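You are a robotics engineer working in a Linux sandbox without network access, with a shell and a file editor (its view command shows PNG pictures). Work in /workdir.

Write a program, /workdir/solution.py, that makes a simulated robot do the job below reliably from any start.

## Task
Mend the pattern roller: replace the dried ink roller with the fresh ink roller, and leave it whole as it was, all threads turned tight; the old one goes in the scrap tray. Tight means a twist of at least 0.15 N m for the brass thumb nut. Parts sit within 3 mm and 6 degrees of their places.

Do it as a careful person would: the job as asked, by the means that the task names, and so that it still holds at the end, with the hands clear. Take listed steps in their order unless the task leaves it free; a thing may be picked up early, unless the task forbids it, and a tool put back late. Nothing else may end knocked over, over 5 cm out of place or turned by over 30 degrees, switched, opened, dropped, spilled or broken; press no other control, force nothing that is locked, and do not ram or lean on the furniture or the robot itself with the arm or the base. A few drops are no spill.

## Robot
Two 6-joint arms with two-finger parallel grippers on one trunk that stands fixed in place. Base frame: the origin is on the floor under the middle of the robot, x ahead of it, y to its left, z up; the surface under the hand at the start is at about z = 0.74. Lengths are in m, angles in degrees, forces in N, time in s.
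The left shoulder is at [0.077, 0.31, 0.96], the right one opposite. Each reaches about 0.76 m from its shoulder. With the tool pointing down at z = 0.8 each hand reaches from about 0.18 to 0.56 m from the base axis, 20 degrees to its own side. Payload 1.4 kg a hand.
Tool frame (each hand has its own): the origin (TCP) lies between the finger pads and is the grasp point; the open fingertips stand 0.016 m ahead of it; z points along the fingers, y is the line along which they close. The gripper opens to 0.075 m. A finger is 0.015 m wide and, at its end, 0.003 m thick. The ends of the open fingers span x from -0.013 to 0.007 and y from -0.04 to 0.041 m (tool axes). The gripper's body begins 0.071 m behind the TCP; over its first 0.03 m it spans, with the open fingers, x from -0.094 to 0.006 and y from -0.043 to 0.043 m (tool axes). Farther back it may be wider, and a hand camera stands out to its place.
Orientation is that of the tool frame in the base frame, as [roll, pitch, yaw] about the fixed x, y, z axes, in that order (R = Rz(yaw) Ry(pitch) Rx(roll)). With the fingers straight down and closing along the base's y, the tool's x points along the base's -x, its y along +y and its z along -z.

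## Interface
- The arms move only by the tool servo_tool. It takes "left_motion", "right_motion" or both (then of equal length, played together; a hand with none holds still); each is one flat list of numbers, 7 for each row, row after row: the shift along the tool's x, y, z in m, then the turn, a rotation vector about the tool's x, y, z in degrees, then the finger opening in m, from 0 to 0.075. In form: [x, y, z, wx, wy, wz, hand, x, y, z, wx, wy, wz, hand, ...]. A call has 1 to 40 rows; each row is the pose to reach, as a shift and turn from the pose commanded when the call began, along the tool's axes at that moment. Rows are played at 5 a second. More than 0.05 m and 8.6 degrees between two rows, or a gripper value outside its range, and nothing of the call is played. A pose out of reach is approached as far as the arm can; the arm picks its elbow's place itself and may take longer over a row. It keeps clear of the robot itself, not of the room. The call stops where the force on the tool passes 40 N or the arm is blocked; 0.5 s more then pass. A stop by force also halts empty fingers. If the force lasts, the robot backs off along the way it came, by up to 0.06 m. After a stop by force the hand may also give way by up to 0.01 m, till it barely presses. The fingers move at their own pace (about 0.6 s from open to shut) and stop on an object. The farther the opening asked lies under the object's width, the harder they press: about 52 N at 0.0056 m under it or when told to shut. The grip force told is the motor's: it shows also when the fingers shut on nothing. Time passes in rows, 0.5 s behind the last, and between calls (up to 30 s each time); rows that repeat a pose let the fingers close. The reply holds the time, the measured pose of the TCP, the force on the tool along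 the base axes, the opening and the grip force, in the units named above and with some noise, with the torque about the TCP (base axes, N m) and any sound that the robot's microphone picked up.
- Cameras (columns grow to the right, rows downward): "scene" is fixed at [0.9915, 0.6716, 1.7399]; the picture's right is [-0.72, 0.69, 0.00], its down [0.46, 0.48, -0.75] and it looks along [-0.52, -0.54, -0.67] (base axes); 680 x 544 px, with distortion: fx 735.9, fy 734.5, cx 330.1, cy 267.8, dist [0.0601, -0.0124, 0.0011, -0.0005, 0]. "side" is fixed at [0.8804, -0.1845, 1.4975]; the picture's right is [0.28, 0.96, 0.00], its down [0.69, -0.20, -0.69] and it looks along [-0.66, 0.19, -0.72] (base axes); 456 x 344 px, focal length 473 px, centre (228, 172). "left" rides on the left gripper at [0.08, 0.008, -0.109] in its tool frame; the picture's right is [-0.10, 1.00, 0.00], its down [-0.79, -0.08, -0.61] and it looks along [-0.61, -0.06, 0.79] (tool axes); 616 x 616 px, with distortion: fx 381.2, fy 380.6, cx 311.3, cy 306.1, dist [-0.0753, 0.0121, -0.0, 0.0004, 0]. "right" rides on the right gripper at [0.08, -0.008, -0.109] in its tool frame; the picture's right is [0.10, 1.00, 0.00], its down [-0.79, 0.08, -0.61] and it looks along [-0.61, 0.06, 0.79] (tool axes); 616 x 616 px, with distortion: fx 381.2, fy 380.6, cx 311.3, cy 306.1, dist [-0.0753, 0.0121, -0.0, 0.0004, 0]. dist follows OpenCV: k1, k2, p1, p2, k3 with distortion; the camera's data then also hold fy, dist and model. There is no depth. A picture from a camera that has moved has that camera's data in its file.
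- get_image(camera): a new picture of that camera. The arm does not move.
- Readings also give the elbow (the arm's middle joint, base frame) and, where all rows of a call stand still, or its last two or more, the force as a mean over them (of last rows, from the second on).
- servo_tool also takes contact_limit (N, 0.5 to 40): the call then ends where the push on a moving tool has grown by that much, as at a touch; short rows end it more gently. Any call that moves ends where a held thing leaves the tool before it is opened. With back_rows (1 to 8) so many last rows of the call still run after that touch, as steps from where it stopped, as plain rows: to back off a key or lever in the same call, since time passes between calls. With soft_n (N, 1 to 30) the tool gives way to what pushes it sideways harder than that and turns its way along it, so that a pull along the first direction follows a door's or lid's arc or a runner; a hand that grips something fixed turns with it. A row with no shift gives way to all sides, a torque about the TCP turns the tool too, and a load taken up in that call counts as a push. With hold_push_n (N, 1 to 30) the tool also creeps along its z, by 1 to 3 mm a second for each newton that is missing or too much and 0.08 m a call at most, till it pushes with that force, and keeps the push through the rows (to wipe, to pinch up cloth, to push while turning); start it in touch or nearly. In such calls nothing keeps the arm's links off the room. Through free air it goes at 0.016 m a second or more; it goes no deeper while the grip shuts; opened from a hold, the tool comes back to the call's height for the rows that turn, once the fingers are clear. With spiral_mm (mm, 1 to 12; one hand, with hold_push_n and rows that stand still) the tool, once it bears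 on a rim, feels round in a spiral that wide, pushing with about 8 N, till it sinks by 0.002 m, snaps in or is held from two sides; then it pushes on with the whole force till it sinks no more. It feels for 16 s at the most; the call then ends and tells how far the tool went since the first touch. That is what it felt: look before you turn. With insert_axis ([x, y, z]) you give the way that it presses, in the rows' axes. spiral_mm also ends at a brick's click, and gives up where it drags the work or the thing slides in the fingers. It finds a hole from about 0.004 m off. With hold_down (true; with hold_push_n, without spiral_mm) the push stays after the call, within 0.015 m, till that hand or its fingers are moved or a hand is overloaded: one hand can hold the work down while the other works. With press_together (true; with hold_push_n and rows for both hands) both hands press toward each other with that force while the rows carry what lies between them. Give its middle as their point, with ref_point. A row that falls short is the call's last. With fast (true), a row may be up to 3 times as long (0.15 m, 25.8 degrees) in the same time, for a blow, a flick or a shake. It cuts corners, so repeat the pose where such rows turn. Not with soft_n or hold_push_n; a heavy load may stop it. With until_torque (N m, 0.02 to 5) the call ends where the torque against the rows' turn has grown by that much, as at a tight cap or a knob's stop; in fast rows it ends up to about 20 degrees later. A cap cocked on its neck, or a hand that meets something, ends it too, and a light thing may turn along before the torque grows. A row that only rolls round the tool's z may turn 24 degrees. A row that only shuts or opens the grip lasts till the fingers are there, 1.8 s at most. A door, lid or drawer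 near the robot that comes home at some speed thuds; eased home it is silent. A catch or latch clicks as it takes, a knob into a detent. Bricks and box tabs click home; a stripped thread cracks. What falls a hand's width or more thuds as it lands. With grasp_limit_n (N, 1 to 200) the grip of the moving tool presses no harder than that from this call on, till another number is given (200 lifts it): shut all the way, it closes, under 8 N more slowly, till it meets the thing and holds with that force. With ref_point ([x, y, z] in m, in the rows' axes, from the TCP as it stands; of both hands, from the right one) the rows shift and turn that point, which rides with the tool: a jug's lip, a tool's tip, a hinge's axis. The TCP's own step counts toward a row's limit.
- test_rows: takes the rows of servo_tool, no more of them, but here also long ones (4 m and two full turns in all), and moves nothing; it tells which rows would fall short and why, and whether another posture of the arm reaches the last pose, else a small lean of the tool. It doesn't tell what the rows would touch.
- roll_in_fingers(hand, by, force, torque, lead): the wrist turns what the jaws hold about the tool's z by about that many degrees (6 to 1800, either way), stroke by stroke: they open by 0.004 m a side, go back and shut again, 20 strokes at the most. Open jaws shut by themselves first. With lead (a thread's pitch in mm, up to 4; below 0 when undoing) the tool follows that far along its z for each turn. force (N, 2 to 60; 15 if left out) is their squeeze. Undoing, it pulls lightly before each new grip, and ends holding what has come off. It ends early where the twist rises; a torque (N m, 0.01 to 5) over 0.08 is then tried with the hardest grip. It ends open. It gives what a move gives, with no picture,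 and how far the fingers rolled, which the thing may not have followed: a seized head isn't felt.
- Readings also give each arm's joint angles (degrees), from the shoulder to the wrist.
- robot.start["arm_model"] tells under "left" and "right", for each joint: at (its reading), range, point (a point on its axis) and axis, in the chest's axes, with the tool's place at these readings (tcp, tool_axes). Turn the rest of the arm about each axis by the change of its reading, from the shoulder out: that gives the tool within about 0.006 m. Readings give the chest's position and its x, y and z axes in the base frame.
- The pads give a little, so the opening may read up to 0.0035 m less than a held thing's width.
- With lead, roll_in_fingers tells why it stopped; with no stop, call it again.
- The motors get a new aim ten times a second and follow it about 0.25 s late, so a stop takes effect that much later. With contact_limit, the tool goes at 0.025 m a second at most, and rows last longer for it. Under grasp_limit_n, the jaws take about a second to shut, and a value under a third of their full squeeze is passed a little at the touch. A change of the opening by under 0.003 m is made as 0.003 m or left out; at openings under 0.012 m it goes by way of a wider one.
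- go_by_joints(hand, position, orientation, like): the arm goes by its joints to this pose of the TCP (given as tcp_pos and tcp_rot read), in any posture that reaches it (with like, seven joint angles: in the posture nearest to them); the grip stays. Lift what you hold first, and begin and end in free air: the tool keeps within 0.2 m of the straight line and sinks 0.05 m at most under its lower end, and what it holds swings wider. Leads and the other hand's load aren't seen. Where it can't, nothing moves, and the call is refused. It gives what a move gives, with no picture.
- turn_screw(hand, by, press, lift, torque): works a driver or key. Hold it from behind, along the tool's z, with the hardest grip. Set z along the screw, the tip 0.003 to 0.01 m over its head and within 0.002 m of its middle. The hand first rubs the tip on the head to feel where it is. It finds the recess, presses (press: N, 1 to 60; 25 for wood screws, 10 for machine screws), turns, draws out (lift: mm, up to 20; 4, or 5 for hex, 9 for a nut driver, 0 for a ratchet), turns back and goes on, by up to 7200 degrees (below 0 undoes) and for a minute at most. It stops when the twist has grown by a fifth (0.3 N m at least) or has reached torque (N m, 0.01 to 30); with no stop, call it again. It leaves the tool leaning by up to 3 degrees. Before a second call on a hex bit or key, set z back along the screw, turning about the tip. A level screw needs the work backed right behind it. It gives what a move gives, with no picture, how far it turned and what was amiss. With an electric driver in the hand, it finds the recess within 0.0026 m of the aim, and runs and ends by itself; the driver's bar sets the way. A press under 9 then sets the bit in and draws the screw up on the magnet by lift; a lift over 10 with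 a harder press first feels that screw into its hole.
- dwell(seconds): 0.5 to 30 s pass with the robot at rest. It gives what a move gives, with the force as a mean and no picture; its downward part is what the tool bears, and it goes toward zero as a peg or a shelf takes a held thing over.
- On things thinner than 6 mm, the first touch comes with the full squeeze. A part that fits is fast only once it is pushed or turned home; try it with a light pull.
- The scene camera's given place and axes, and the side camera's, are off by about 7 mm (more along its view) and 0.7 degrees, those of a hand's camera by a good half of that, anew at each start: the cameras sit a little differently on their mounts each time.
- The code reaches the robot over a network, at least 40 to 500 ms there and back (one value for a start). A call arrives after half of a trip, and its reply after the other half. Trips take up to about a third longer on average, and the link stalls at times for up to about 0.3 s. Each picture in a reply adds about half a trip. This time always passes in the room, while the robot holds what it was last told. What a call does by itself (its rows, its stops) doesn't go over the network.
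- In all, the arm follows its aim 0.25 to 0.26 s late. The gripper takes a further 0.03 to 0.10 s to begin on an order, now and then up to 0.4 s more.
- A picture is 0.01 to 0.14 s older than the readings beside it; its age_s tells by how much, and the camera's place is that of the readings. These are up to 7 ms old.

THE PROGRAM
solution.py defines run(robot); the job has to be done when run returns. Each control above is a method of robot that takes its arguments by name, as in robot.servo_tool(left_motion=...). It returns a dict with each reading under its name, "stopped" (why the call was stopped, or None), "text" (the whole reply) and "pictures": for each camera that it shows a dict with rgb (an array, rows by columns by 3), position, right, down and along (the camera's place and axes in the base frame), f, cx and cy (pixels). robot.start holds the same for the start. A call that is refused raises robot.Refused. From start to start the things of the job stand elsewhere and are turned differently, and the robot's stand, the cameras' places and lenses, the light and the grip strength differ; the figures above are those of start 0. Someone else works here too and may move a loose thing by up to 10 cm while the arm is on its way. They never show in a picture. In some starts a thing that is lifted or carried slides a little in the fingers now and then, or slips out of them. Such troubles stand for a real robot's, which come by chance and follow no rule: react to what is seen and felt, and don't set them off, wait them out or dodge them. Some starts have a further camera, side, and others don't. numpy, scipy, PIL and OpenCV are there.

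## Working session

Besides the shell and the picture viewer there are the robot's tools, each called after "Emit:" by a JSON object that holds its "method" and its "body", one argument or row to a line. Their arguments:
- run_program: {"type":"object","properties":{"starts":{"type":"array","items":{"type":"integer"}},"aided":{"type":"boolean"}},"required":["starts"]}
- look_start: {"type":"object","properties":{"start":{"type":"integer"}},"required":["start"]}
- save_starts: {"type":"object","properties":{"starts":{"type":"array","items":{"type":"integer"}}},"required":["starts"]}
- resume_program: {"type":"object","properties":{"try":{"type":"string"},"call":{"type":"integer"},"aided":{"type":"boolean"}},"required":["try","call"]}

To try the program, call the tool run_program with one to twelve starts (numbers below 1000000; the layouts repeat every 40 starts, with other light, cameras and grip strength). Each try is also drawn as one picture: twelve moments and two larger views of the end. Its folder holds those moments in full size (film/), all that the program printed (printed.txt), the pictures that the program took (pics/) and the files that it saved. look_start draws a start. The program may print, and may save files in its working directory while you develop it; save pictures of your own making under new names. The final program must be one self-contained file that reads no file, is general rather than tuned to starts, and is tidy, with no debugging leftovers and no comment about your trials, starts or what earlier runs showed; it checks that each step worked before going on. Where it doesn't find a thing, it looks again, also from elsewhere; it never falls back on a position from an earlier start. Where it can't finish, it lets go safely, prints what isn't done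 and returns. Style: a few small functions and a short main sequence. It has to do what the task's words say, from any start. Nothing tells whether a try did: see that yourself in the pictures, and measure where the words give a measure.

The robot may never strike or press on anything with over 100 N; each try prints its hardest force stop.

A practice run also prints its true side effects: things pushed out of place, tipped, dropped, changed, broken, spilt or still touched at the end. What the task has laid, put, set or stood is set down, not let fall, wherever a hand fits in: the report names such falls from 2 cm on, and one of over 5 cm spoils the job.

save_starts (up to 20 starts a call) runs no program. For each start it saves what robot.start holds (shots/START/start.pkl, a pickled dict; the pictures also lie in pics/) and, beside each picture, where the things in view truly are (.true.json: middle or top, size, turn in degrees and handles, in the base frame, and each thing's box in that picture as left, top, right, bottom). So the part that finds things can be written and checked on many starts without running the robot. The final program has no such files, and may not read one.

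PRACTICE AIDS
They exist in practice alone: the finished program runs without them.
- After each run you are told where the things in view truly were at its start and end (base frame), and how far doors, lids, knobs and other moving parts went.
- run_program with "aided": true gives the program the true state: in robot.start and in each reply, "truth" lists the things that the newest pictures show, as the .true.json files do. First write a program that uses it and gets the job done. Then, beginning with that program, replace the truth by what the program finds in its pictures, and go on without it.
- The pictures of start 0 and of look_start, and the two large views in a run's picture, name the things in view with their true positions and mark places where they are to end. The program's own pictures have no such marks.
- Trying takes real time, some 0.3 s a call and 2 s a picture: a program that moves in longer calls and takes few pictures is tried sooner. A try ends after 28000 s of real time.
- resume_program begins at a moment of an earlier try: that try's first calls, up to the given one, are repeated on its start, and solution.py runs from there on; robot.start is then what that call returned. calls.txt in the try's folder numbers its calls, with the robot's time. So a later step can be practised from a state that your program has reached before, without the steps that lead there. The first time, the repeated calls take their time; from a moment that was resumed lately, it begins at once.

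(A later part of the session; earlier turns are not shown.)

```bash
cd /workdir/dev; sed -n 520,1000p final_solution.py
```

```text
        self.load, self.hold = None, HERE

    @property
    def read(self):
        axes = Rotation.from_euler("xyz", self.reply[self.side + "_tcp_rot"], degrees=True).as_matrix()
        return inv(self.bench.work) @ pose(self.reply[self.side + "_tcp_pos"], axes)

    @property
    def place(self):
        return shifted(self.read, self.error)

    @property
    def aim(self):
        return inv(self.bench.work) @ self.sent

    @property
    def home(self):
        return inv(self.bench.work) @ tool(np.array([0.24, 0.4 if self.side == "left" else -0.4, 0.96]), 0, 0)

    @property
    def opening(self):
        return min(self.reply[self.side + "_opening"], 0.075)

    @property
    def torque(self):
        return self.reply[self.side + "_wrist_torque"][2]

    def holds(self, name):
        return -4.5 * MM < self.opening - width_of(name) < 3.5 * MM

    def command(self, place):
        return shifted(place, -self.error)

    def spare(self, place):
        return self.linkage.spare(self.bench.work @ self.command(place))

    def midway(self, start, end):
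        """The pose at which each joint is halfway between two poses."""
        angles = [self.linkage.solve(self.bench.work @ self.command(place))[0] for place in (start, end)]
        return shifted(inv(self.bench.work) @ self.linkage.forward(np.mean(angles, 0))[0], self.error)

    def play(self, aims, **options):
        """Runs the command through these poses; False if the call was cut short or the hand stayed behind."""
        rows = []
        for aim in aims:
            step = inv(self.aim) @ aim
            rows += [*step[:3, 3], *turn_of(step) / DEG, self.grip]
        try:
            self.reply = self.robot.servo_tool(**{self.side + "_motion": [float(v) for v in rows]}, **options)
        except self.robot.Refused:
            return False
        short = self.reply["stopped"] or any("out of reach" in key for key in self.reply)
        behind = norm(gap(aims[-1], self.read)[:3])
        aim = self.read if short or behind > 12 * MM else aims[-1]
        if "row's line" in str(short):
            path = [self.aim, *aims]
            path = [between(a, b, share) for a, b in zip(path, path[1:]) for share in np.linspace(0, 1, 9)]
            aim = min(path, key=lambda place: norm(gap(place, self.read)[:3]))
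        self.sent = self.bench.work @ aim
        if self.load and not self.holds(self.load):
            raise Slip
        return not short and behind < 20 * MM

    def steer(self, aim, speed=0.1, rest=3, **options):
        """Eases the command along a straight line to this one."""
        step = gap(aim, self.aim)
        angle = max(norm(step[3:]) / DEG, abs(yaw_of(aim) - yaw_of(self.aim)))
        count = int(np.ceil(1.6 * max(norm(step[:3]) * 5 / speed, angle / 7.5, 0.5)))
        shares = (1 - np.cos(np.arange(1, count + 1) * np.pi / count)) / 2
        aims = [between(self.aim, aim, share) for share in shares] + [aim] * rest
        return all(self.play(aims[at:at + 40], **options) for at in range(0, len(aims), 40))

    def go(self, place, **options):
        return self.steer(self.command(place), **options)

    def rise(self, height, **options):
        return self.steer(raised(self.aim, height), **options)

    def swoop(self, aim):
        """Lifts a little and comes down steadily on this command; joints that start from rest stick and jump."""
        lift = [raised(between(self.aim, aim, share), share * 11 * MM) for share in (0.3, 0.7, 1, 1)]
        self.play(lift + [raised(aim, height * MM) for height in (9.5, 7.5, 5.5, 3.5, 1.5, 0, 0, 0)])

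    def settle(self, place, within, tries):
        """Corrects the command till the hand has come to rest near this place."""
        for _ in range(tries):
            miss = gap(place, self.place)
            if norm(miss[:3]) < within and norm(miss[3:]) < 20 * within:
                return
            self.steer(shifted(self.aim, 0.5 * miss))

    def set_grip(self, opening, force=None):
        self.grip = opening
        self.play([self.aim] * (5 if force else 3), **({"grasp_limit_n": force} if force else {}))

    def picture(self):
        picture = Picture(self.robot.get_image(camera=self.side)["pictures"][self.side])
        picture.place = self.mount
        return picture

    def calibrate(self):
        """Finds how the camera sits on the gripper from the outline of the fingers."""
        edges = [(FingerEdge(points), HERE) for points in fingers(self.opening)]
        fit = Fit(self.picture(), [(edges, self.mount, spread(5, 5, 5, 0.15, 0.15, 0.15))], 36)
        if fit.match > 0.7:
            self.mount = inv(fit.motions[0]) @ self.mount
        return fit.match > 0.7

    def view(self):
        """A picture placed in the work frame, with the gripper masked out."""
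        picture = self.picture()
        for points in fingers(self.opening):
            cv2.fillPoly(picture.free, [picture.pixels(points[:9]).round().astype(np.int32)], 0)
        picture.free[400:] = 0
        picture.free = cv2.erode(picture.free, np.ones((7, 7), np.uint8))
        picture.place = self.place @ self.mount
        return picture


# ---------------------------------------------------------------- finding things

PLAY, LIFT = spread(0.6, 0.8, 0, 0, 0, 0.4), spread(0.3, 0.3, 3, 1.5, 1, 0.3)
FOUND = 0.6  # The share of a thing's outline that has to lie on edges.
ENDS = np.array([[0, STUD, 0], [0, WHEEL, 0]]) * MM


def board_guesses(picture, level):
    """Where the work frame may lie, going by patches of the side plate's and the nut's colour."""
    for middle, axis, size in picture.blobs(COLOURS["plate"], level + 33 * MM):
        for yaw in (axis - 90, axis + 90) if 18 * MM < size < 55 * MM else ():
            yield standing(middle, yaw) @ pose(np.array([0, 5, -33]) * MM)
    for middle, _, size in picture.blobs(COLOURS["nut"], level + SEATS["nut"][2, 3]):
        if 3 * MM < size < 10 * MM:
            yield pose(middle - SEATS["nut"][:3, 3])


def find_board(picture, level):
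    """The work frame in the picture's own frame, or None."""
    solids, best = placed({**FIXED, "frame": HERE, "plate": SEATS["plate"], "nut": SEATS["nut"]}), (0.5, None)
    for guess in board_guesses(picture, level):
        reach = int(picture.focus[0] * 0.025 / norm(guess[:3, 3] - picture.place[:3, 3]))
        fit = Fit(picture, [([(solid, guess @ place) for solid, place in solids], guess,
                             spread(10, 10, 5, 2, 2, 5))], reach)
        if fit.seen > 150:
            best = max(best, (fit.match, fit.motions[0] @ guess), key=first)
    return best[1]


def upended(name, place):
    """The same pose of a thing with its z not pointing down; only the nut isn't alike both ways up."""
    if place[2, 2] < 0 and name != "nut":
        place = place @ FLIP
    return standing(place[:3, 3], bearing(place[:3, 2]), slope_of(place)) if name in ROUND else place


def off_board(point):
    corners = SHAPES["board"][0].points
    return norm((point - point.clip(corners.min(0), corners.max(0)))[:2])


def on_frame(point):
    return abs(point[0]) < 32 * MM and -160 * MM < point[1] < 80 * MM


class Bench:
    """What is known of the work: `mounted` parts are placed on the frame, `loose` ones on the bench."""

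    def __init__(self, robot):
        self.robot, self.frame, self.loose, self.sure = robot, HERE, {}, False
        self.mounted = {name: SEATS[name] for name in ("old", "plate", "nut")}
        self.cameras = [name for name in ("scene", "side") if name in robot.start["pictures"]]
        self.work = pose([0.42, 0, BENCH_TOP - TABLE])  # The middle of the hands' reach, till the board is found.
        self.hands = [Hand(self, side) for side in ("left", "right")]

    def places(self, *without):
        places = {**FIXED, "frame": self.frame, "trunk": inv(self.work) @ pose(self.robot.start["chest position"]),
                  **self.loose, **{name: self.frame @ seat for name, seat in self.mounted.items()}}
        return {name: place for name, place in places.items() if name not in without}

    def in_place(self, name):
        return name in self.mounted and slope_of(self.mounted[name]) < 90

    def hidden(self, eye, points, names=("trunk",)):
        """Whether the things named hide any of these points from a camera at this pose."""
        solids = placed({name: self.places()[name] for name in names})
        return any(solid.hides(place, eye[:3, 3], points).any() for solid, place in solids if not solid.hollow)

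    def register(self, picture, pivot, doubt, play):
        """Places the picture by the board and the frame; the frame has some play in its cleats."""
        if abs(apply(self.frame, ENDS) - ENDS)[:, :2].max() > 3 * MM:  # More than the cleats allow.
            self.frame = HERE
        frame, others = self.places(*FIXED, "trunk", *self.loose, *ROUND), self.places(*FIXED, "frame", "plate")
        for scale in (doubt, 2 * doubt + 1):
            fit = Fit(picture, [(placed(FIXED), pivot, scale * spread(1.5, 1.5, 1.5, 0.5, 0.5, 0.5)),
                                (placed(frame), self.frame, play)], int(8 * scale), placed(others))
            if fit.match > 0.55 and fit.seen > 40 and norm(turn_of(fit.motions[0])) < 7 * DEG:
                picture.place, self.frame = inv(fit.motions[0]) @ picture.place, fit.motions[1] @ self.frame
                return True
        return False

    def look(self, hand, play=PLAY):
        """A picture of the hand's camera; it tells where the load is and, if `sure`, the hand and the frame."""
        picture = hand.view()
        if hand.load:
            self.check_load(hand, picture)
        step = gap(hand.read, hand.checked)
        self.sure = self.register(picture, hand.place, min(1 + norm(step[:3]) * 15 + norm(step[3:]), 3), play)
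        if self.sure:
            hand.error, hand.checked = gap(picture.place @ inv(hand.mount), hand.read), hand.read
        return picture

    def check_load(self, hand, picture):
        """Follows a thing that slides in the fingers, and masks it out of the picture."""
        solids, pivot = placed({hand.load: hand.place @ hand.hold}), hand.place @ pose(PINCH)
        fits = [Fit(picture, [(solids, pivot, spread(0.5 * scale, 0.4, 0.5 * scale, 0.5, 1.5 * scale, 0.5))], 4 * scale)
                for scale in (1, 6)]
        fit = fits[int(fits[1].match > fits[0].match + 0.05)]
        if fit.match > 0.55:
            hand.hold = inv(hand.place) @ fit.motions[0] @ hand.place @ hand.hold
        picture.mask(apply(hand.place @ hand.hold, SHAPES[hand.load][0].points))

    def fit(self, picture, name, guess, doubt, reach=0.0, shown=0.25):
        """How well a thing's outline fits up to `reach` from this guess, and its pose there."""
        reach = int(min(picture.focus[0] * reach / norm(guess[:3, 3] - picture.place[:3, 3]), 40))
        fit = Fit(picture, [(placed({name: guess}), pose(guess[:3, 3]), doubt)], reach,
                  placed(self.places(name, "board")))
        if fit.seen <= 12 or fit.outline.shown < shown:
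            return 0, guess
        inside = fit.outline.across(picture.log, np.array([-3.0]))[:, 0]
        mistaken = name in ("old", "fresh") and (np.percentile(inside @ PURPLE, 70) > 0.25) != (name == "fresh")
        return fit.match * (not mistaken), fit.motions[0] @ guess

    def measure(self, picture, name, guess, reach, shown):
        """Fits a loose thing and sets it on its support, level or on its side where it is nearly so."""
        match, place = self.fit(picture, name, guess, spread(6, 6, 4, 8, 8, 10), reach, shown)
        if match < 0.45 or name == "tray" and tilt_of(place) > 15:
            return 0, place
        place, relief = upended(name, place), Relief(FIXED if name == "tray" else self.places(name))
        middle, rests, cloud = place[:3, 3], [(place, 2)], SHAPES[name][0].cloud
        propped = np.ptp(relief.under(apply(place, cloud), 3)) > 2 * MM
        trust = 1 if propped else FOUND + 0.01  # Nothing stays tilted on flat ground.
        if tilt_of(place) < 20:
            rests.insert(0, (standing(middle, bearing(place[:3, 0]), 180 * (place[2, 2] < 0)), 0))
        if tilt_of(place) > 60 and name in ROUND:
            rests.insert(0, (standing(middle, bearing(place[:3, 2]), 90), 0))
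        for rest, sway in rests:
            drop = relief.over(middle + (apply(rest, cloud) - middle) * [0.7, 0.7, 1])
            if abs(drop) < 13 * MM:
                rest = pose(picture.on_level(picture.pixels(middle), middle[2] - drop)[0], rest[:3, :3])
                firm, rest = self.fit(picture, name, rest, spread(2, 2, 0, sway, sway, 3))
                if firm > match - (0.25 if sway else 0.12):
                    return min(max(firm, 0.95 * match), trust if sway else 1), upended(name, rest)
        buried = relief.over(middle[None]) < -5 * MM - HALF[name][2]
        return 0 if buried or drop > 25 * MM else min(0.9 * match, trust), place

    def track(self, picture, name):
        """Whether a loose thing is still about where it was, if toppled or turned over; its pose is kept up to date."""
        if name not in self.loose:
            return False
        last = self.loose[name]
        match, place = self.measure(picture, name, last, 8 * MM, 0.25)
        guesses = [standing(last[:3, 3], bearing(last[:3, 0]))] * int(20 < slope_of(last) < 160)
        for guess in guesses + [guess @ FLIP for guess in (last, *guesses) if name == "nut"]:
            other = self.measure(picture, name, guess, 8 * MM, 0.25)
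            match, place = other if other[0] > max(match + 0.1, FOUND) else (match, place)
        if match > FOUND - 0.05:
            self.loose[name] = place
        return match > FOUND - 0.05

    def spot(self, picture, name):
        """Whether a loose thing shows anywhere in the picture; its pose is brought up to date."""
        best, size = (FOUND, None), HALF[name].max()
        blobs = [*picture.blobs(COLOURS[name], HALF[name][2]),
                 *(blob for blob in picture.blobs(COLOURS[name], 45 * MM) if on_frame(blob[0]))]
        for middle, axis, width in blobs:
            if off_board(middle) > (0.15 if name == "tray" else 0.3) or not 0.3 * size < width < 1.3 * size:
                continue
            turns = {"plate": [(axis - 90, 0), (axis + 90, 0)], "tray": [(yaw, 0) for yaw in (0, 22, 45, 67)]}
            lying = [(yaw, 90) for yaw in range(0, 360 if name == "nut" else 180, 30)]
            for yaw, tilt in turns.get(name, [(0, 0), *lying]):
                found = self.measure(picture, name, standing(middle, yaw, tilt), 15 * MM, 0.6)
                best = max(best, found, key=first)
        if best[1] is not None:
            self.loose[name] = best[1]
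        return best[1] is not None

    def seated(self, picture, name):
        """Whether a part is on its pins, the nut anywhere on its thread; it then counts as mounted."""
        half = THREAD / 2 * (name == "nut")
        seat = self.frame @ raised(SEATS[name], half)
        match, place = self.fit(picture, name, seat, spread(0.3, 0.3, 2 + half / MM, 0.5, 0.5, 0.3), 3 * MM + half)
        off = gap(place, seat)
        level = tilt_of(place) < 2.5 and -2 * (MM + half) < off[2] < 2 * MM + half
        if match < 0.55 or norm(off[:2]) > 1.8 * MM or not level:
            return False
        self.loose.pop(name, None)
        self.mounted[name] = raised(SEATS[name], half + np.clip(off[2], -half, half))
        return True

    def overlook(self, camera):
        """A picture of a fixed camera, placed in the work frame."""
        picture = Picture(self.robot.get_image(camera=camera)["pictures"][camera])
        picture.place = inv(self.work) @ picture.place
        self.register(picture, HERE, 3, 0 * PLAY)
        return picture


# ---------------------------------------------------------------- choosing how to take and to put

LEANS = (15, 22, 29, 36)
YAWS = range(-150, 151, 20)
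BARS = np.array([-90, -30, 10.7]) * MM
Way = namedtuple("Way", "yaw lean depth along last_lean askew")
Plan = namedtuple("Plan", "hand way put goal")


def gripper_round(name):
    return gripper(width_of(name), width_of(name, 6 * MM))


def grasp(name, place, way, relief):
    """The tool's pose round a thing, its tips `depth` under the middle or as low as there is room."""
    if name == "plate":
        take = place @ tool(np.array([0, way.along, 0]), way.yaw, way.lean)
    else:
        square = (bearing(place[:3, 2]) - way.yaw + 90) % 180 - 90
        take = tool(place[:3, 3], way.yaw + square * (tilt_of(place) > 6), way.lean)
    depth = place[2, 3] - apply(take, TIP)[:, 2].min()
    lift = max(depth - way.depth, 1.2 * MM - relief.over(apply(take, gripper_round(name)), 1))
    return raised(take, lift), depth - lift


def ways_to_take(name, place):
    """Each way with the lean that then sets the thing upright, and the tilt that is left."""
    if name == "plate":
        return [Way(yaw, lean, depth * MM, along * MM, lean, 0)
                for yaw in (-90, 90) for lean in LEANS for depth in (5.5, 1.8) for along in (-2, -24, 22)]
    ways, axis, slope = [], bearing(place[:3, 2]), slope_of(place)
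    if slope < 6 or slope > 174 and not on_frame(place[:3, 3]):
        return [Way(yaw, lean, (3.6 if name == "nut" else 5) * MM, 0, lean, 0) for yaw in YAWS for lean in LEANS]
    if slope > 174:
        return [Way(yaw, lean, 3.6 * MM, 0, lean + 85, 90) for yaw in range(-150, 151, 10) for lean in (-42, -48)]
    for yaw, tilt in ((axis, slope), (axis % 360 - 180, -slope)):
        for lean in (-28, -15, 0, *LEANS):
            upright = lean + tilt if name == "nut" else (lean + tilt + 90) % 180 - 90
            last = np.clip(upright, -28, 36)
            topples = abs(upright - last) < (50 if name == "nut" else 34)
            ways.append(Way(yaw, lean, 7 * MM, 0, *((last, abs(upright - last)) if topples else (lean, 90))))
    return ways


def ease(hand, name, place, relief):
    """How much reach and room a hand has to spare at this pose; below 0 where it lacks one."""
    room = relief.room(apply(place, gripper_round(name)))
    spare = hand.spare(raised(place, 15 * MM)) - 2.5 if room else -1
    return -1 if spare < 0 else min(spare, 10) + room


def carrying(name, hold, put, goal):
    """The tool's pose, turned about as `put`, that brings a held thing to its goal."""
    if name == "plate":
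        return goal @ inv(hold)
    axis = upended(name, put @ hold)[:3, 2]
    axes = turn(np.cross(axis, UP) * (axis[2] > 0.98)) @ put[:3, :3]
    place = pose(goal[:3, 3] - axes @ hold[:3, 3], axes)
    return raised(place, goal[2, 3] - HALF[name][2] - apply(place @ hold, SHAPES[name][0].points)[:, 2].min())


def takes_of(bench, name, place, ways, relief):
    """Those of the ways that a hand can go, each with its merit and the tool's pose."""
    for way in ways:
        take, depth = grasp(name, place, way, relief)
        for hand in bench.hands if depth > 1.5 * MM else ():
            merit = ease(hand, name, take, relief)
            if merit >= 0 and not bench.hidden(raised(take, 40 * MM) @ hand.mount, place[None, :3, 3]):
                merit += (2 * depth - abs(way.along) / 2) / MM - abs(way.lean - 15) / 4 - way.askew / 2
                yield merit, hand, way, take


def dead_end(bench, name, place, relief):
    """Whether no hand could set a thing upright that lies like this."""
    ways = [way for way in ways_to_take(name, place) if way.askew < 90]
    return not any(hand.spare(tool(place[:3, 3], yaw, way.last_lean)) > 6 for _, hand, way, take
                   in takes_of(bench, name, place, ways, relief) if hand.spare(take) > 6 for yaw in YAWS)


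def choose(bench, name, goals, tried):
    """The best plan for moving a thing to the first goal within reach, or None; plans like those tried count less."""
    place, relief, takes = bench.places()[name], Relief(bench.places(name)), []
    for merit, hand, way, take in takes_of(bench, name, place, ways_to_take(name, place), relief):
        alike = sum(old.hand is hand and old.way.lean == way.lean and abs(old.way.yaw - way.yaw) < 30 for old in tried)
        takes.append((merit - 4 * alike, hand, way, take))
    for goal in goals:
        plans, known = [], {}
        for merit, hand, way, take in sorted(takes, key=first, reverse=True)[:60]:
            hold = inv(take) @ place
            for yaw in YAWS if name in ROUND else (way.yaw,):
                put = carrying(name, hold, tool(UP, yaw, way.last_lean), goal)
                key = hand, yaw, way[1:], round(take[2, 3] / MM)
                if key not in known:
                    known[key] = ease(hand, name, put, relief)
                    if known[key] >= 0 and way.askew == 90 and name != "old":
                        known[key] -= 99 * dead_end(bench, name, upended(name, put @ hold), relief)
                if known[key] >= 0:
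                    score = merit + known[key] - 0.02 * abs(yaw_of(put) - yaw_of(take)) - 0.005 * abs(yaw)
                    plans.append((score, Plan(hand, way, put, goal)))
        if plans:
            return max(plans, key=first)[1]
    return None


def resting_places(bench, name):
    """Free places on the board for a thing, the handiest first; the plate goes on its two bars.

    A nut that lies upside down goes on top of the plate: only up there can the hand lean enough to turn it over.
    """
    taken, place = bench.places(name), bench.places()[name]
    if slope_of(place) > 174 and not on_frame(place[:3, 3]):
        return [bench.frame @ pose(np.array([0, WHEEL / 2, 47]) * MM)]
    grid = [np.array([x, y, HALF[name][2] / MM]) * MM for x in range(-140, -39, 10) for y in range(-230, 141, 10)]
    if name == "plate":
        spots = [BARS + np.array([x, y, 0]) * MM for x in (0, 8, -8) for y in (0, -10, 10)]
        spots += sorted(grid, key=lambda spot: norm(spot - BARS))
    else:
        towards = taken["tray"][:3, 3] / 2 if name == "old" else SEATS[name][:3, 3]
        spots = sorted(grid, key=lambda spot: norm(spot - towards))
        if "plate" in bench.mounted:
            taken["plate"] = pose(BARS)
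    relief, margin = Relief(taken), 6 if name == "plate" else 20
    return [pose(spot) for spot in spots if relief.over(SHAPES[name][0].cloud + spot, margin) > -0.5 * MM][:16]


def choose_strokes(bench):
    """The hand, lean and range of yaws that turn the nut farthest at a stroke."""
    point, relief, options = bench.places()["nut"][:3, 3] + UP * 8 * MM, Relief(bench.places("nut")), []
    for hand in bench.hands:
        for lean in LEANS:
            yaws = [yaw for yaw in range(-120, 121, 10) if hand.spare(tool(point, yaw, lean)) > 5
                    and relief.room(apply(tool(point, yaw, lean), BODY_CLOUD)) > 5]
            span = min(10 * len(yaws) - 10, 180)
            if span > 30:
                options.append((span - 2 * lean + len(yaws), (hand, lean, np.mean(yaws) + np.array([-span, span]) / 2)))
    if not options:
        raise Trouble("neither hand reaches the thumb nut")
    return max(options, key=first)[1]


def choose_view(bench, point, hands):
    """A hand and its pose from which its camera looks down on this point from well above."""
    for lean, distance in ((0, 0.27), (15, 0.25), (30, 0.25), (-15, 0.3)):
        views = []
        for hand in hands:
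            for yaw in range(-90, 91, 30):
                place = tool(point, yaw, lean)
                place[:3, 3] += point - apply(place @ hand.mount, np.array([0, -0.4, 0.92]) * distance)
                hidden = bench.hidden(place @ hand.mount, point + box(-25, 25, -25, 25, -9, 0))
                views.append((min(hand.spare(place), 12) - abs(yaw) / 30 - 10 * hidden, hand, place))
        merit, hand, place = max(views, key=first)
        if merit > 4:
            return hand, place
    return None, None


# ---------------------------------------------------------------- moving about and looking

HEADROOM = 22 * MM  # Enough also for a load that slides down in the fingers on the way.
LOOKOUTS = np.array([[-6, 0, 0], [-6, -16, 0], [-6, 16, 0], [-18, -10, 0], [-18, 10, 0], [6, -10, 0], [6, 10, 0],
                     [-8, -32, 0], [-8, 28, 0]]) / 100


def travel(bench, hand, goal):
    """Takes the hand, and what it holds, to a pose, by way of its home if need be; the other hand makes room."""
    for other in bench.hands:
        if other is not hand and norm(gap(other.home, other.place)[:3]) > 0.04:
            cross(bench, other, other.home)
    if cross(bench, hand, goal):
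        return True
    cross(bench, hand, hand.home)
    return cross(bench, hand, goal)
```

```bash
cd /workdir/dev; sed -n 1000,1520p final_solution.py
```

```text
def cross(bench, hand, goal, splits=2):
    """Goes to a pose by the lowest way that clears the bench and stays in reach; False if the hand didn't get there."""
    relief, points = Relief(bench.places()), gripper(hand.opening, hand.grip)
    if hand.load:
        points = np.vstack([points, apply(hand.hold, SHAPES[hand.load][0].cloud)])
    ends, shares, speed = (hand.place, goal), np.linspace(0, 1, 41), 0.1 if hand.load else 0.2
    flat = [raised(end, -apply(end, PINCH)[2]) for end in ends]
    level = HEADROOM - min(relief.over(apply(between(*flat, share), points), 10) for share in shares)
    lifts = [max(level - apply(end, PINCH)[2], 0) for end in ends]
    start, end = map(raised, ends, lifts)
    if splits and any(hand.spare(between(start, end, share)) < 1 for share in shares[4:-1:4]):
        middle = hand.midway(start, end)
        middle = raised(middle, max(HEADROOM - relief.over(apply(middle, points), 10), 0))
        return cross(bench, hand, middle, splits - 1) and cross(bench, hand, goal, splits - 1)
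    if lifts[0]:
        hand.go(start, speed=speed, rest=0)
    if lifts[1] and not hand.go(end, speed=speed, rest=2):
        return False
    return hand.go(goal, speed=0.06 if lifts[1] else speed, rest=4)


def meet(bench, hand):
    """Shows a hand the board and returns where its camera sees it."""
    for point in np.vstack([[-0.05, 0, 0], LOOKOUTS]):
        place = choose_view(bench, point, [hand])[1]
        if place is not None:
            travel(bench, hand, place)
            board = find_board(hand.view(), 0) if hand.calibrate() else None
            if board is not None:
                return board
    raise Trouble(f"the {hand.side} hand's camera can't make out the pattern roller")


def begin(bench):
    """Finds the board, and how far each hand truly is from where its motors read."""
    found = (find_board(Picture(bench.robot.start["pictures"][name]), bench.work[2, 3]) for name in bench.cameras)
    board = next((place for place in found if place is not None), None)
    if board is None:
        board = bench.work @ meet(bench, bench.hands[1])
    bench.work = standing([*board[:2, 3], bench.work[2, 3]], bearing(board[:3, 0]))
    for hand in bench.hands:
        board = meet(bench, hand)
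        hand.error, hand.checked = gap(inv(board) @ hand.place, hand.read), hand.read
        picture = bench.look(hand)
        for name in ("fresh", "tray"):
            if not bench.track(picture, name):
                bench.spot(picture, name)
    for name in ("fresh", "tray"):
        if name not in bench.loose:
            bench.spot(bench.overlook("scene"), name)
            seek(bench, name)


def check_frame(bench):
    """Looks at the frame from well above if the last look didn't make it out."""
    for point in LOOKOUTS:
        if bench.sure:
            return
        hand, place = choose_view(bench, point / 2, bench.hands)
        if hand:
            travel(bench, hand, place)
            bench.look(hand)
    raise Trouble("the roller frame does not lie in its cleats")


def survey(bench):
    """Looks from afar at the things that were loose from the start, and from close by if one seems moved."""
    picture = bench.overlook("scene")
    for name in {"fresh", "tray"} & set(bench.loose):
        before = bench.loose[name]
        if bench.track(picture, name) or bench.spot(picture, name):
            if norm(gap(bench.loose[name], before)[:3]) < 20 * MM:
                bench.loose[name] = before
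            else:
                seek(bench, name)


def clues(bench, name, last):
    """Where to look for a thing: where it was, where the fixed cameras show it, and all round."""
    yield last
    for camera in bench.cameras:
        if bench.spot(bench.overlook(camera), name):
            yield bench.loose.pop(name)[:3, 3]
    yield from LOOKOUTS


def seek(bench, name):
    """Forgets where a thing was and looks for it from above."""
    last = bench.places().get(name, pose(LOOKOUTS[0]))[:3, 3]
    bench.loose.pop(name, None)
    bench.mounted.pop(name, None)
    for point in clues(bench, name, last):
        hand, place = choose_view(bench, point * [1, 1, 0], [hand for hand in bench.hands if hand.load] or bench.hands)
        if hand:
            travel(bench, hand, place)
            picture = bench.look(hand)
            if name in SEATS and on_frame(last) and bench.seated(picture, name) or bench.spot(picture, name):
                return
    raise Trouble(f"the {TITLES[name]} is nowhere to be seen")


def confirm(bench, hand, name):
    """Looks where a thing has come to rest."""
    picture = bench.look(hand)
    if not (on_frame(bench.places()[name][:3, 3]) and bench.seated(picture, name) or bench.track(picture, name)):
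        seek(bench, name)


# ---------------------------------------------------------------- taking and putting

TITLES = {"nut": "thumb nut", "plate": "side plate", "old": "dried roller", "fresh": "fresh roller",
          "tray": "scrap tray"}
SQUEEZE = {"nut": 25, "plate": 30, "old": 20, "fresh": 20}
ENTRY = {"nut": 58 * MM, "plate": 56 * MM, "old": 56.5 * MM, "fresh": 56.5 * MM}
PLACES = {**SEATS, "nut": raised(SEATS["nut"], THREAD)}
SLANT = 0.3 * MM  # The hand's camera looks in from the side and sees the load nearer by this much.


def missing(bench, picture, name):
    """Whether a loose thing is not where it was, though that place is in plain view."""
    if name not in bench.loose or bench.track(picture, name):
        return False
    return not bench.hidden(picture.place, bench.loose[name][None, :3, 3], bench.places(name, "board"))


def approach(bench, name, plan):
    """Brings the open fingers round a thing in steps, looking at each; False if it isn't as planned."""
    hand, relief, planned = plan.hand, Relief(bench.places(name)), bench.places()[name]
    hand.grip = width_of(name, 7 * MM)
    take = grasp(name, planned, plan.way, relief)[0]
    if not travel(bench, hand, raised(take, 40 * MM)):
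        return False
    for height in (2 * HALF[name][2] + 8 * MM, 0, None):
        if missing(bench, bench.look(hand), name) and height is not None:
            seek(bench, name)
            return False
        last, (take, depth) = take, grasp(name, bench.places()[name], plan.way, relief)
        change, tipped = gap(take, last), abs(slope_of(bench.places()[name]) - slope_of(planned))
        if norm(change[:3]) > 15 * MM or norm(change[3:]) > 20 * DEG or tipped > 12 or min(depth, hand.spare(take)) < 0:
            return False
        if height is not None and not hand.go(raised(take, height), speed=0.025, contact_limit=12):
            hand.rise(30 * MM)
            return False
    hand.settle(take, 1.3 * MM, 4)
    return True


def comes_free(bench, hand):
    """Lifts the load a little; False, and it is lowered again, if the frame comes up with it."""
    frame, start, point, heights = bench.frame, hand.aim, inv(bench.frame) @ hand.place @ hand.hold, []
    for _ in range(6):
        bench.look(hand, LIFT)
        heights.append([(hand.place @ hand.hold)[2, 3], (bench.frame @ point)[2, 3]])
        rise, lift = np.subtract(heights[-1], heights[0])
        if rise > 3.5 * MM:
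            break
        hand.rise(4 * MM, speed=0.02, rest=2)
    bench.frame, free = frame, lift < max(rise / 2, 1.5 * MM)
    if not free:
        hand.steer(raised(start, -1 * MM), speed=0.01)
    return free


def pick(bench, name, plan):
    """Shuts the fingers on a thing and lifts it off its pins; False if that failed."""
    hand = plan.hand
    hand.set_grip(0, SQUEEZE[name])
    if not hand.holds(name):
        return False
    bench.track(bench.look(hand), name)
    place = bench.places()[name]
    hand.load, hand.hold = name, inv(hand.place) @ place
    bench.mounted.pop(name, None)
    bench.loose.pop(name, None)
    if on_frame(place[:3, 3]):
        if not comes_free(bench, hand):
            return False
        hand.rise(ENTRY[name] + 6 * MM - (hand.place @ hand.hold)[2, 3], speed=0.025, rest=0)
    return True


def release(hand, name):
    """Opens the fingers and lifts them clear; what they held is taken to lie where it is."""
    if hand.load:
        hand.bench.loose[name], hand.load = upended(name, hand.place @ hand.hold), None
    hand.set_grip(width_of(name, 5 * MM))
    hand.rise(35 * MM, speed=0.05)


def carry(bench, plan, goal, height):
    """Brings the load over its goal and looks."""
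    hand = plan.hand
    travel(bench, hand, raised(carrying(hand.load, hand.hold, plan.put, goal), height))
    return bench.look(hand)


def set_down(bench, name, plan):
    """Lowers the load onto its goal till it touches."""
    hand = plan.hand
    carry(bench, plan, plan.goal, 25 * MM)
    put = carrying(name, hand.hold, plan.put, plan.goal)
    hand.go(raised(put, 8 * MM), speed=0.03, rest=1, contact_limit=8)
    for push in (4, 6, 9):
        hand.go(raised(put, -6 * MM), speed=0.012, rest=2, contact_limit=push)
        if (hand.place - put)[2, 3] < 3 * MM:
            break
    return True


def tray_floor(bench):
    return pose(bench.loose["tray"][:3, 3] + UP * 5 * MM)


def lay_in_tray(bench, name, plan):
    for _ in range(4):
        goal = tray_floor(bench)
        if not bench.track(carry(bench, plan, goal, 25 * MM), "tray"):
            seek(bench, "tray")
        elif norm(gap(tray_floor(bench), goal)[:3]) < 15 * MM:
            return set_down(bench, name, plan._replace(goal=tray_floor(bench)))
    return False


def true_seat(bench, picture, name):
    """A part's seat, moved to where the picture shows its post."""
    if name not in POSTS:
        return PLACES[name]
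    post = Fit(picture, [([(POSTS[name], bench.frame)], bench.frame, spread(0.5, 0.5, 0, 0, 0, 0))], 0,
               placed(bench.places("frame")))
    return inv(bench.frame) @ (post.motions[0] if post.match > 0.5 else HERE) @ bench.frame @ PLACES[name]


def lower(bench, hand, offsets):
    """Lowers the load while it makes headway, as the joints' friction may feel like a touch; True once it is home."""
    for count in range(4):
        before = offsets()[:, 2].max()
        hand.rise(-before - 6 * MM, speed=0.012, contact_limit=9 if count else 6)
        bench.look(hand)
        height = offsets()[:, 2].max()
        if norm(offsets()[:, :2], axis=1).max() > 2.6 * MM:
            return False
        if height < 1.2 * MM or tilt_of(hand.place @ hand.hold) > 6 or count and before - height < 1 * MM:
            break
    return height < 2 * MM


def slide_on(bench, name, plan):
    """Lines the load up with its pins by the hand's camera and lowers it onto them; False if it won't go."""
    hand, lead = plan.hand, np.r_[SLANT * plan.put[:2, 0], ENTRY[name] + 3 * MM - PLACES[name][2, 3]]
    seat = true_seat(bench, carry(bench, plan, bench.frame @ PLACES[name], lead[2] + 11 * MM), name)
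    holes = ENDS * (name == "plate") - UP * HALF[name][2]

    def miss():
        return gap(pose(lead) @ carrying(name, hand.hold, plan.put, bench.frame @ seat), hand.place)

    def offsets():
        return apply(hand.place @ hand.hold, holes) - apply(bench.frame @ seat, holes)

    aim, failures = shifted(hand.aim, miss()), 0
    for count in range(1, 21):
        step = gap(aim, hand.aim)
        if not bench.sure or failures == 4 or norm(step[:3]) > 40 * MM or norm(step[3:]) > 20 * DEG:
            break
        hand.swoop(aim)
        bench.look(hand)
        aim = shifted(aim, miss() * max(1 / count, 0.4))
        if bench.sure and norm((offsets() - lead)[:, :2], axis=1).max() < (0.6 + 0.05 * count) * MM:
            if lower(bench, hand, offsets):
                return True
            shift = np.clip(lead[:2] - offsets()[:, :2].mean(0) / 2, -0.9 * MM, 0.9 * MM) - lead[:2]
            lead[:2] += shift
            aim, failures = pose([*shift, 0]) @ aim, failures + 1
            hand.rise(lead[2] - offsets()[:, 2].min(), speed=0.02, rest=0)
    return False


def move(bench, name, plan, put):
    """Picks a thing, puts it and lets go; what won't go to its goal is put back."""
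    origin = bench.places()[name]
    try:
        if pick(bench, name, plan):
            back = plan._replace(put=plan.hand.place, goal=origin)
            if not put(bench, name, plan):
                set_down(bench, name, back)
    except Slip:
        print(f"The {TITLES[name]} slipped out of the fingers.")
    release(plan.hand, name)
    confirm(bench, plan.hand, name)


def deliver(bench, name, goals, put, done):
    """Takes a thing to one of its goals, by way of the board if need be, till it is seen to be there."""
    if name not in bench.places():
        seek(bench, name)
    tried = []
    for _ in range(15):
        if done():
            return
        if name == "nut" and bench.in_place(name) and not unscrew(bench):
            continue
        check_frame(bench)
        survey(bench)
        upright = slope_of(bench.places()[name]) < 6
        direct = choose(bench, name, goals(), tried) if upright or put is not slide_on else None
        plan = direct or choose(bench, name, resting_places(bench, name), tried)
        if plan is None:
            seek(bench, name)
            continue
        tried.append(plan)
        if approach(bench, name, plan):
            move(bench, name, plan, put if direct else set_down)
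    if not done():
        raise Trouble(f"the {TITLES[name]} could not be brought to its place")


def set_aside(bench, name):
    deliver(bench, name, lambda: resting_places(bench, name), set_down,
            lambda: name in bench.loose and not on_frame(bench.loose[name][:3, 3]))


def scrap(bench, name):
    def in_tray():
        if "tray" not in bench.loose:
            seek(bench, "tray")
        return (abs(apply(inv(bench.loose["tray"]), bench.places()[name][:3, 3])) < [30 * MM, 30 * MM, 14 * MM]).all()

    deliver(bench, name, lambda: [tray_floor(bench)], lay_in_tray, in_tray)


def mount(bench, name):
    deliver(bench, name, lambda: [bench.frame @ PLACES[name]], slide_on, lambda: bench.in_place(name))


# ---------------------------------------------------------------- the thumb nut

HARDEST = 200
TIGHT, AIMED = 0.15, 0.27


def nut_height(bench):
    """How far the nut stands above its seat, in mm and so in turns."""
    return (bench.places()["nut"] - SEATS["nut"])[2, 3] / MM


class Winder:
    """The hand that turns the nut, in strokes between two yaws; its error is measured along the stroke."""

    def __init__(self, bench):
        self.bench, self.errors = bench, {}
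        self.hand, self.lean, (self.low, self.high) = choose_strokes(bench)

    def place(self, yaw, height=0.0):
        middle = self.bench.places()["nut"][:3, 3]
        place = tool(middle, yaw, self.lean)
        return raised(place, height + middle[2] - 2.8 * MM - apply(place, FINGER)[:, 2].min())

    def error(self, yaw):
        yaws, errors = zip(*sorted(self.errors.items()))
        return np.array([np.interp(yaw, yaws, values) for values in np.transpose(errors)])

    def look(self, yaw):
        self.bench.look(self.hand)
        self.errors[yaw] = self.hand.error

    def swing(self, end, height=0.0, rest=0, **options):
        """Turns the hand about the nut."""
        hand, start = self.hand, yaw_of(shifted(self.hand.aim, self.hand.error))
        yaws = np.linspace(start, end, 2 + int(abs(end - start) // (20 if options.get("fast") else 7.5)))
        free = hand.play([shifted(self.place(yaw, height), -self.error(yaw)) for yaw in [*yaws[1:], *[end] * rest]],
                         **options)
        hand.error = self.error(yaw_of(hand.place))
        return free

    def reach(self, *yaws):
        """Comes down over the nut with open fingers, and turns through these yaws, looking at each."""
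        self.hand.grip = width_of("nut", 9 * MM)
        if not travel(self.bench, self.hand, self.place(yaws[0], 30 * MM)):
            raise Trouble("the hand can't get over the thumb nut")
        self.look(yaws[0])
        self.hand.go(self.place(yaws[0], 10 * MM), speed=0.04)
        for yaw in yaws:
            self.swing(yaw, 10 * MM, rest=2)
            self.look(yaw)

    def grip(self, yaw, squeeze):
        self.hand.go(self.place(yaw), speed=0.025, rest=2)
        self.hand.settle(self.place(yaw), 1.8 * MM, 2)
        self.hand.set_grip(0, squeeze)
        return self.hand.holds("nut")

    def swing_back(self, yaw):
        self.swing(yaw, 1.5 * MM, rest=3, fast=True)
        self.look(yaw)

    def leave(self):
        """Lifts the open fingers and looks; True if the nut is on its stud."""
        self.hand.rise(25 * MM, speed=0.05)
        confirm(self.bench, self.hand, "nut")
        return "nut" in self.bench.mounted

    def wind(self, turns):
        """Turns the nut in strokes, up or, till it bears, down; True if it is then still on its stud."""
        bench, hand = self.bench, self.hand
        strokes = int(np.ceil(abs(turns) * 360 / (self.high - self.low)))
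        start = self.low if turns > 0 else self.high
        end = start + turns * 360 / strokes
        self.reach(*np.linspace(end, start, 4))
        for count in range(strokes):
            if count:
                self.swing_back(start)
            held = self.grip(start, HARDEST if turns > 0 else 25)
            # On the way up the hand bears down, or it would lift the nut off the stud once the thread ends.
            manner = {"height": -min(nut_height(bench), 4.5) * MM} if turns > 0 else {"until_torque": TIGHT}
            free = held and self.swing(end, **manner)
            height = nut_height(bench) + (yaw_of(hand.place) - start) / 360
            bench.mounted["nut"] = raised(SEATS["nut"], np.clip(height * MM, 0, THREAD))
            done = not hand.holds("nut") or turns < 0 and not free and height < 1.5
            hand.set_grip(width_of("nut", 9 * MM))
            if done:
                break
        return self.leave()

    def twists(self, span, height=0.0):
        """Turns clockwise in small steps and gives the torque after each."""
        for yaw in np.arange(self.high - 3, max(self.low, self.high - span), -3):
            self.swing(yaw, height, rest=2)
            yield self.hand.torque

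    def tighten(self):
        """Turns the seated nut on with the hardest grip; returns the twist it bore, less the joints' friction."""
        self.reach(self.high)
        friction, best = max(np.mean(list(self.twists(21, 4 * MM))[1:]), 0), 0
        for _ in range(3):
            self.swing_back(self.high)
            readings = [0, 0]
            for torque in self.twists(120) if self.grip(self.high, HARDEST) else ():
                readings.append(torque - friction)
                best = max(best, np.mean(readings[-3:]))
                if best > AIMED:
                    break
            self.hand.set_grip(width_of("nut", 9 * MM))
            if best > AIMED:
                break
        return best * self.leave()


def unscrew(bench):
    """Winds the nut off its thread; True if it is then seen to ride high on the stud."""
    return Winder(bench).wind(THREAD / MM + 0.6 - nut_height(bench)) and nut_height(bench) > 3.5


def fasten(bench):
    """Puts the nut on, winds it down and tightens it; it is put on anew if it doesn't take its thread."""
    for _ in range(5):
        mount(bench, "nut")
        if nut_height(bench) < 2:  # Upside down it slides down the stud without taking the thread.
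            bench.mounted["nut"] = SEATS["nut"] @ FLIP
            mount(bench, "nut")
        winder = Winder(bench)
        if not winder.wind(-nut_height(bench) - 1.5):
            continue
        if nut_height(bench) > 4:
            set_aside(bench, "nut")
            continue
        twist_borne = winder.tighten()
        print(f"The thumb nut bears a twist of {twist_borne:.2f} N m.")
        if twist_borne > 1.4 * TIGHT:
            return
    raise Trouble("the thumb nut is not tight")


# ---------------------------------------------------------------- the job

def inspect(bench):
    """A last look at the side plate and into the tray."""
    hand, place = choose_view(bench, np.array([0, -30 * MM, 0]), bench.hands)
    travel(bench, hand, place)
    if not bench.seated(bench.look(hand), "plate"):
        raise Trouble("the side plate does not sit in its place")
    seek(bench, "tray")
    if not bench.track(bench.look(min(bench.hands, key=lambda hand: norm(hand.place[:2, 3]))), "old"):
        seek(bench, "old")
    scrap(bench, "old")


def withdraw(bench):
    """Sets down whatever is still held and takes the hands away."""
    for hand in bench.hands:
        with suppress(Slip):
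            if hand.load:
                hand.rise(TABLE - (hand.place @ hand.hold)[2, 3], speed=0.02, contact_limit=5)
        if hand.opening < 35 * MM:
            release(hand, hand.load or "plate")
        cross(bench, hand, hand.home)


def run(robot):
    bench = Bench(robot)
    try:
        begin(bench)
        set_aside(bench, "nut")
        set_aside(bench, "plate")
        scrap(bench, "old")
        mount(bench, "fresh")
        mount(bench, "plate")
        fasten(bench)
        inspect(bench)
        print("The pattern roller is mended and the dried roller lies in the scrap tray.")
    except Trouble as trouble:
        print(f"The job is not done: {trouble}.")
    withdraw(bench)
```

```bash
cd /workdir/dev; mkdir -p bak6; cp p_*.py bak6/; cp final_solution.py ../solution.py; cd ..; python3 -c "import solution; print('ok')"; grep -n "open(\|pickle\|truth\|#D" solution.py; ls runs | tail -5; df -h /workdir | tail -1
```

```text
ok
029_start35
029_start52
029_start6
029_start61
029_start87
/dev/vda        252G  6.1G   76G   8% /
```

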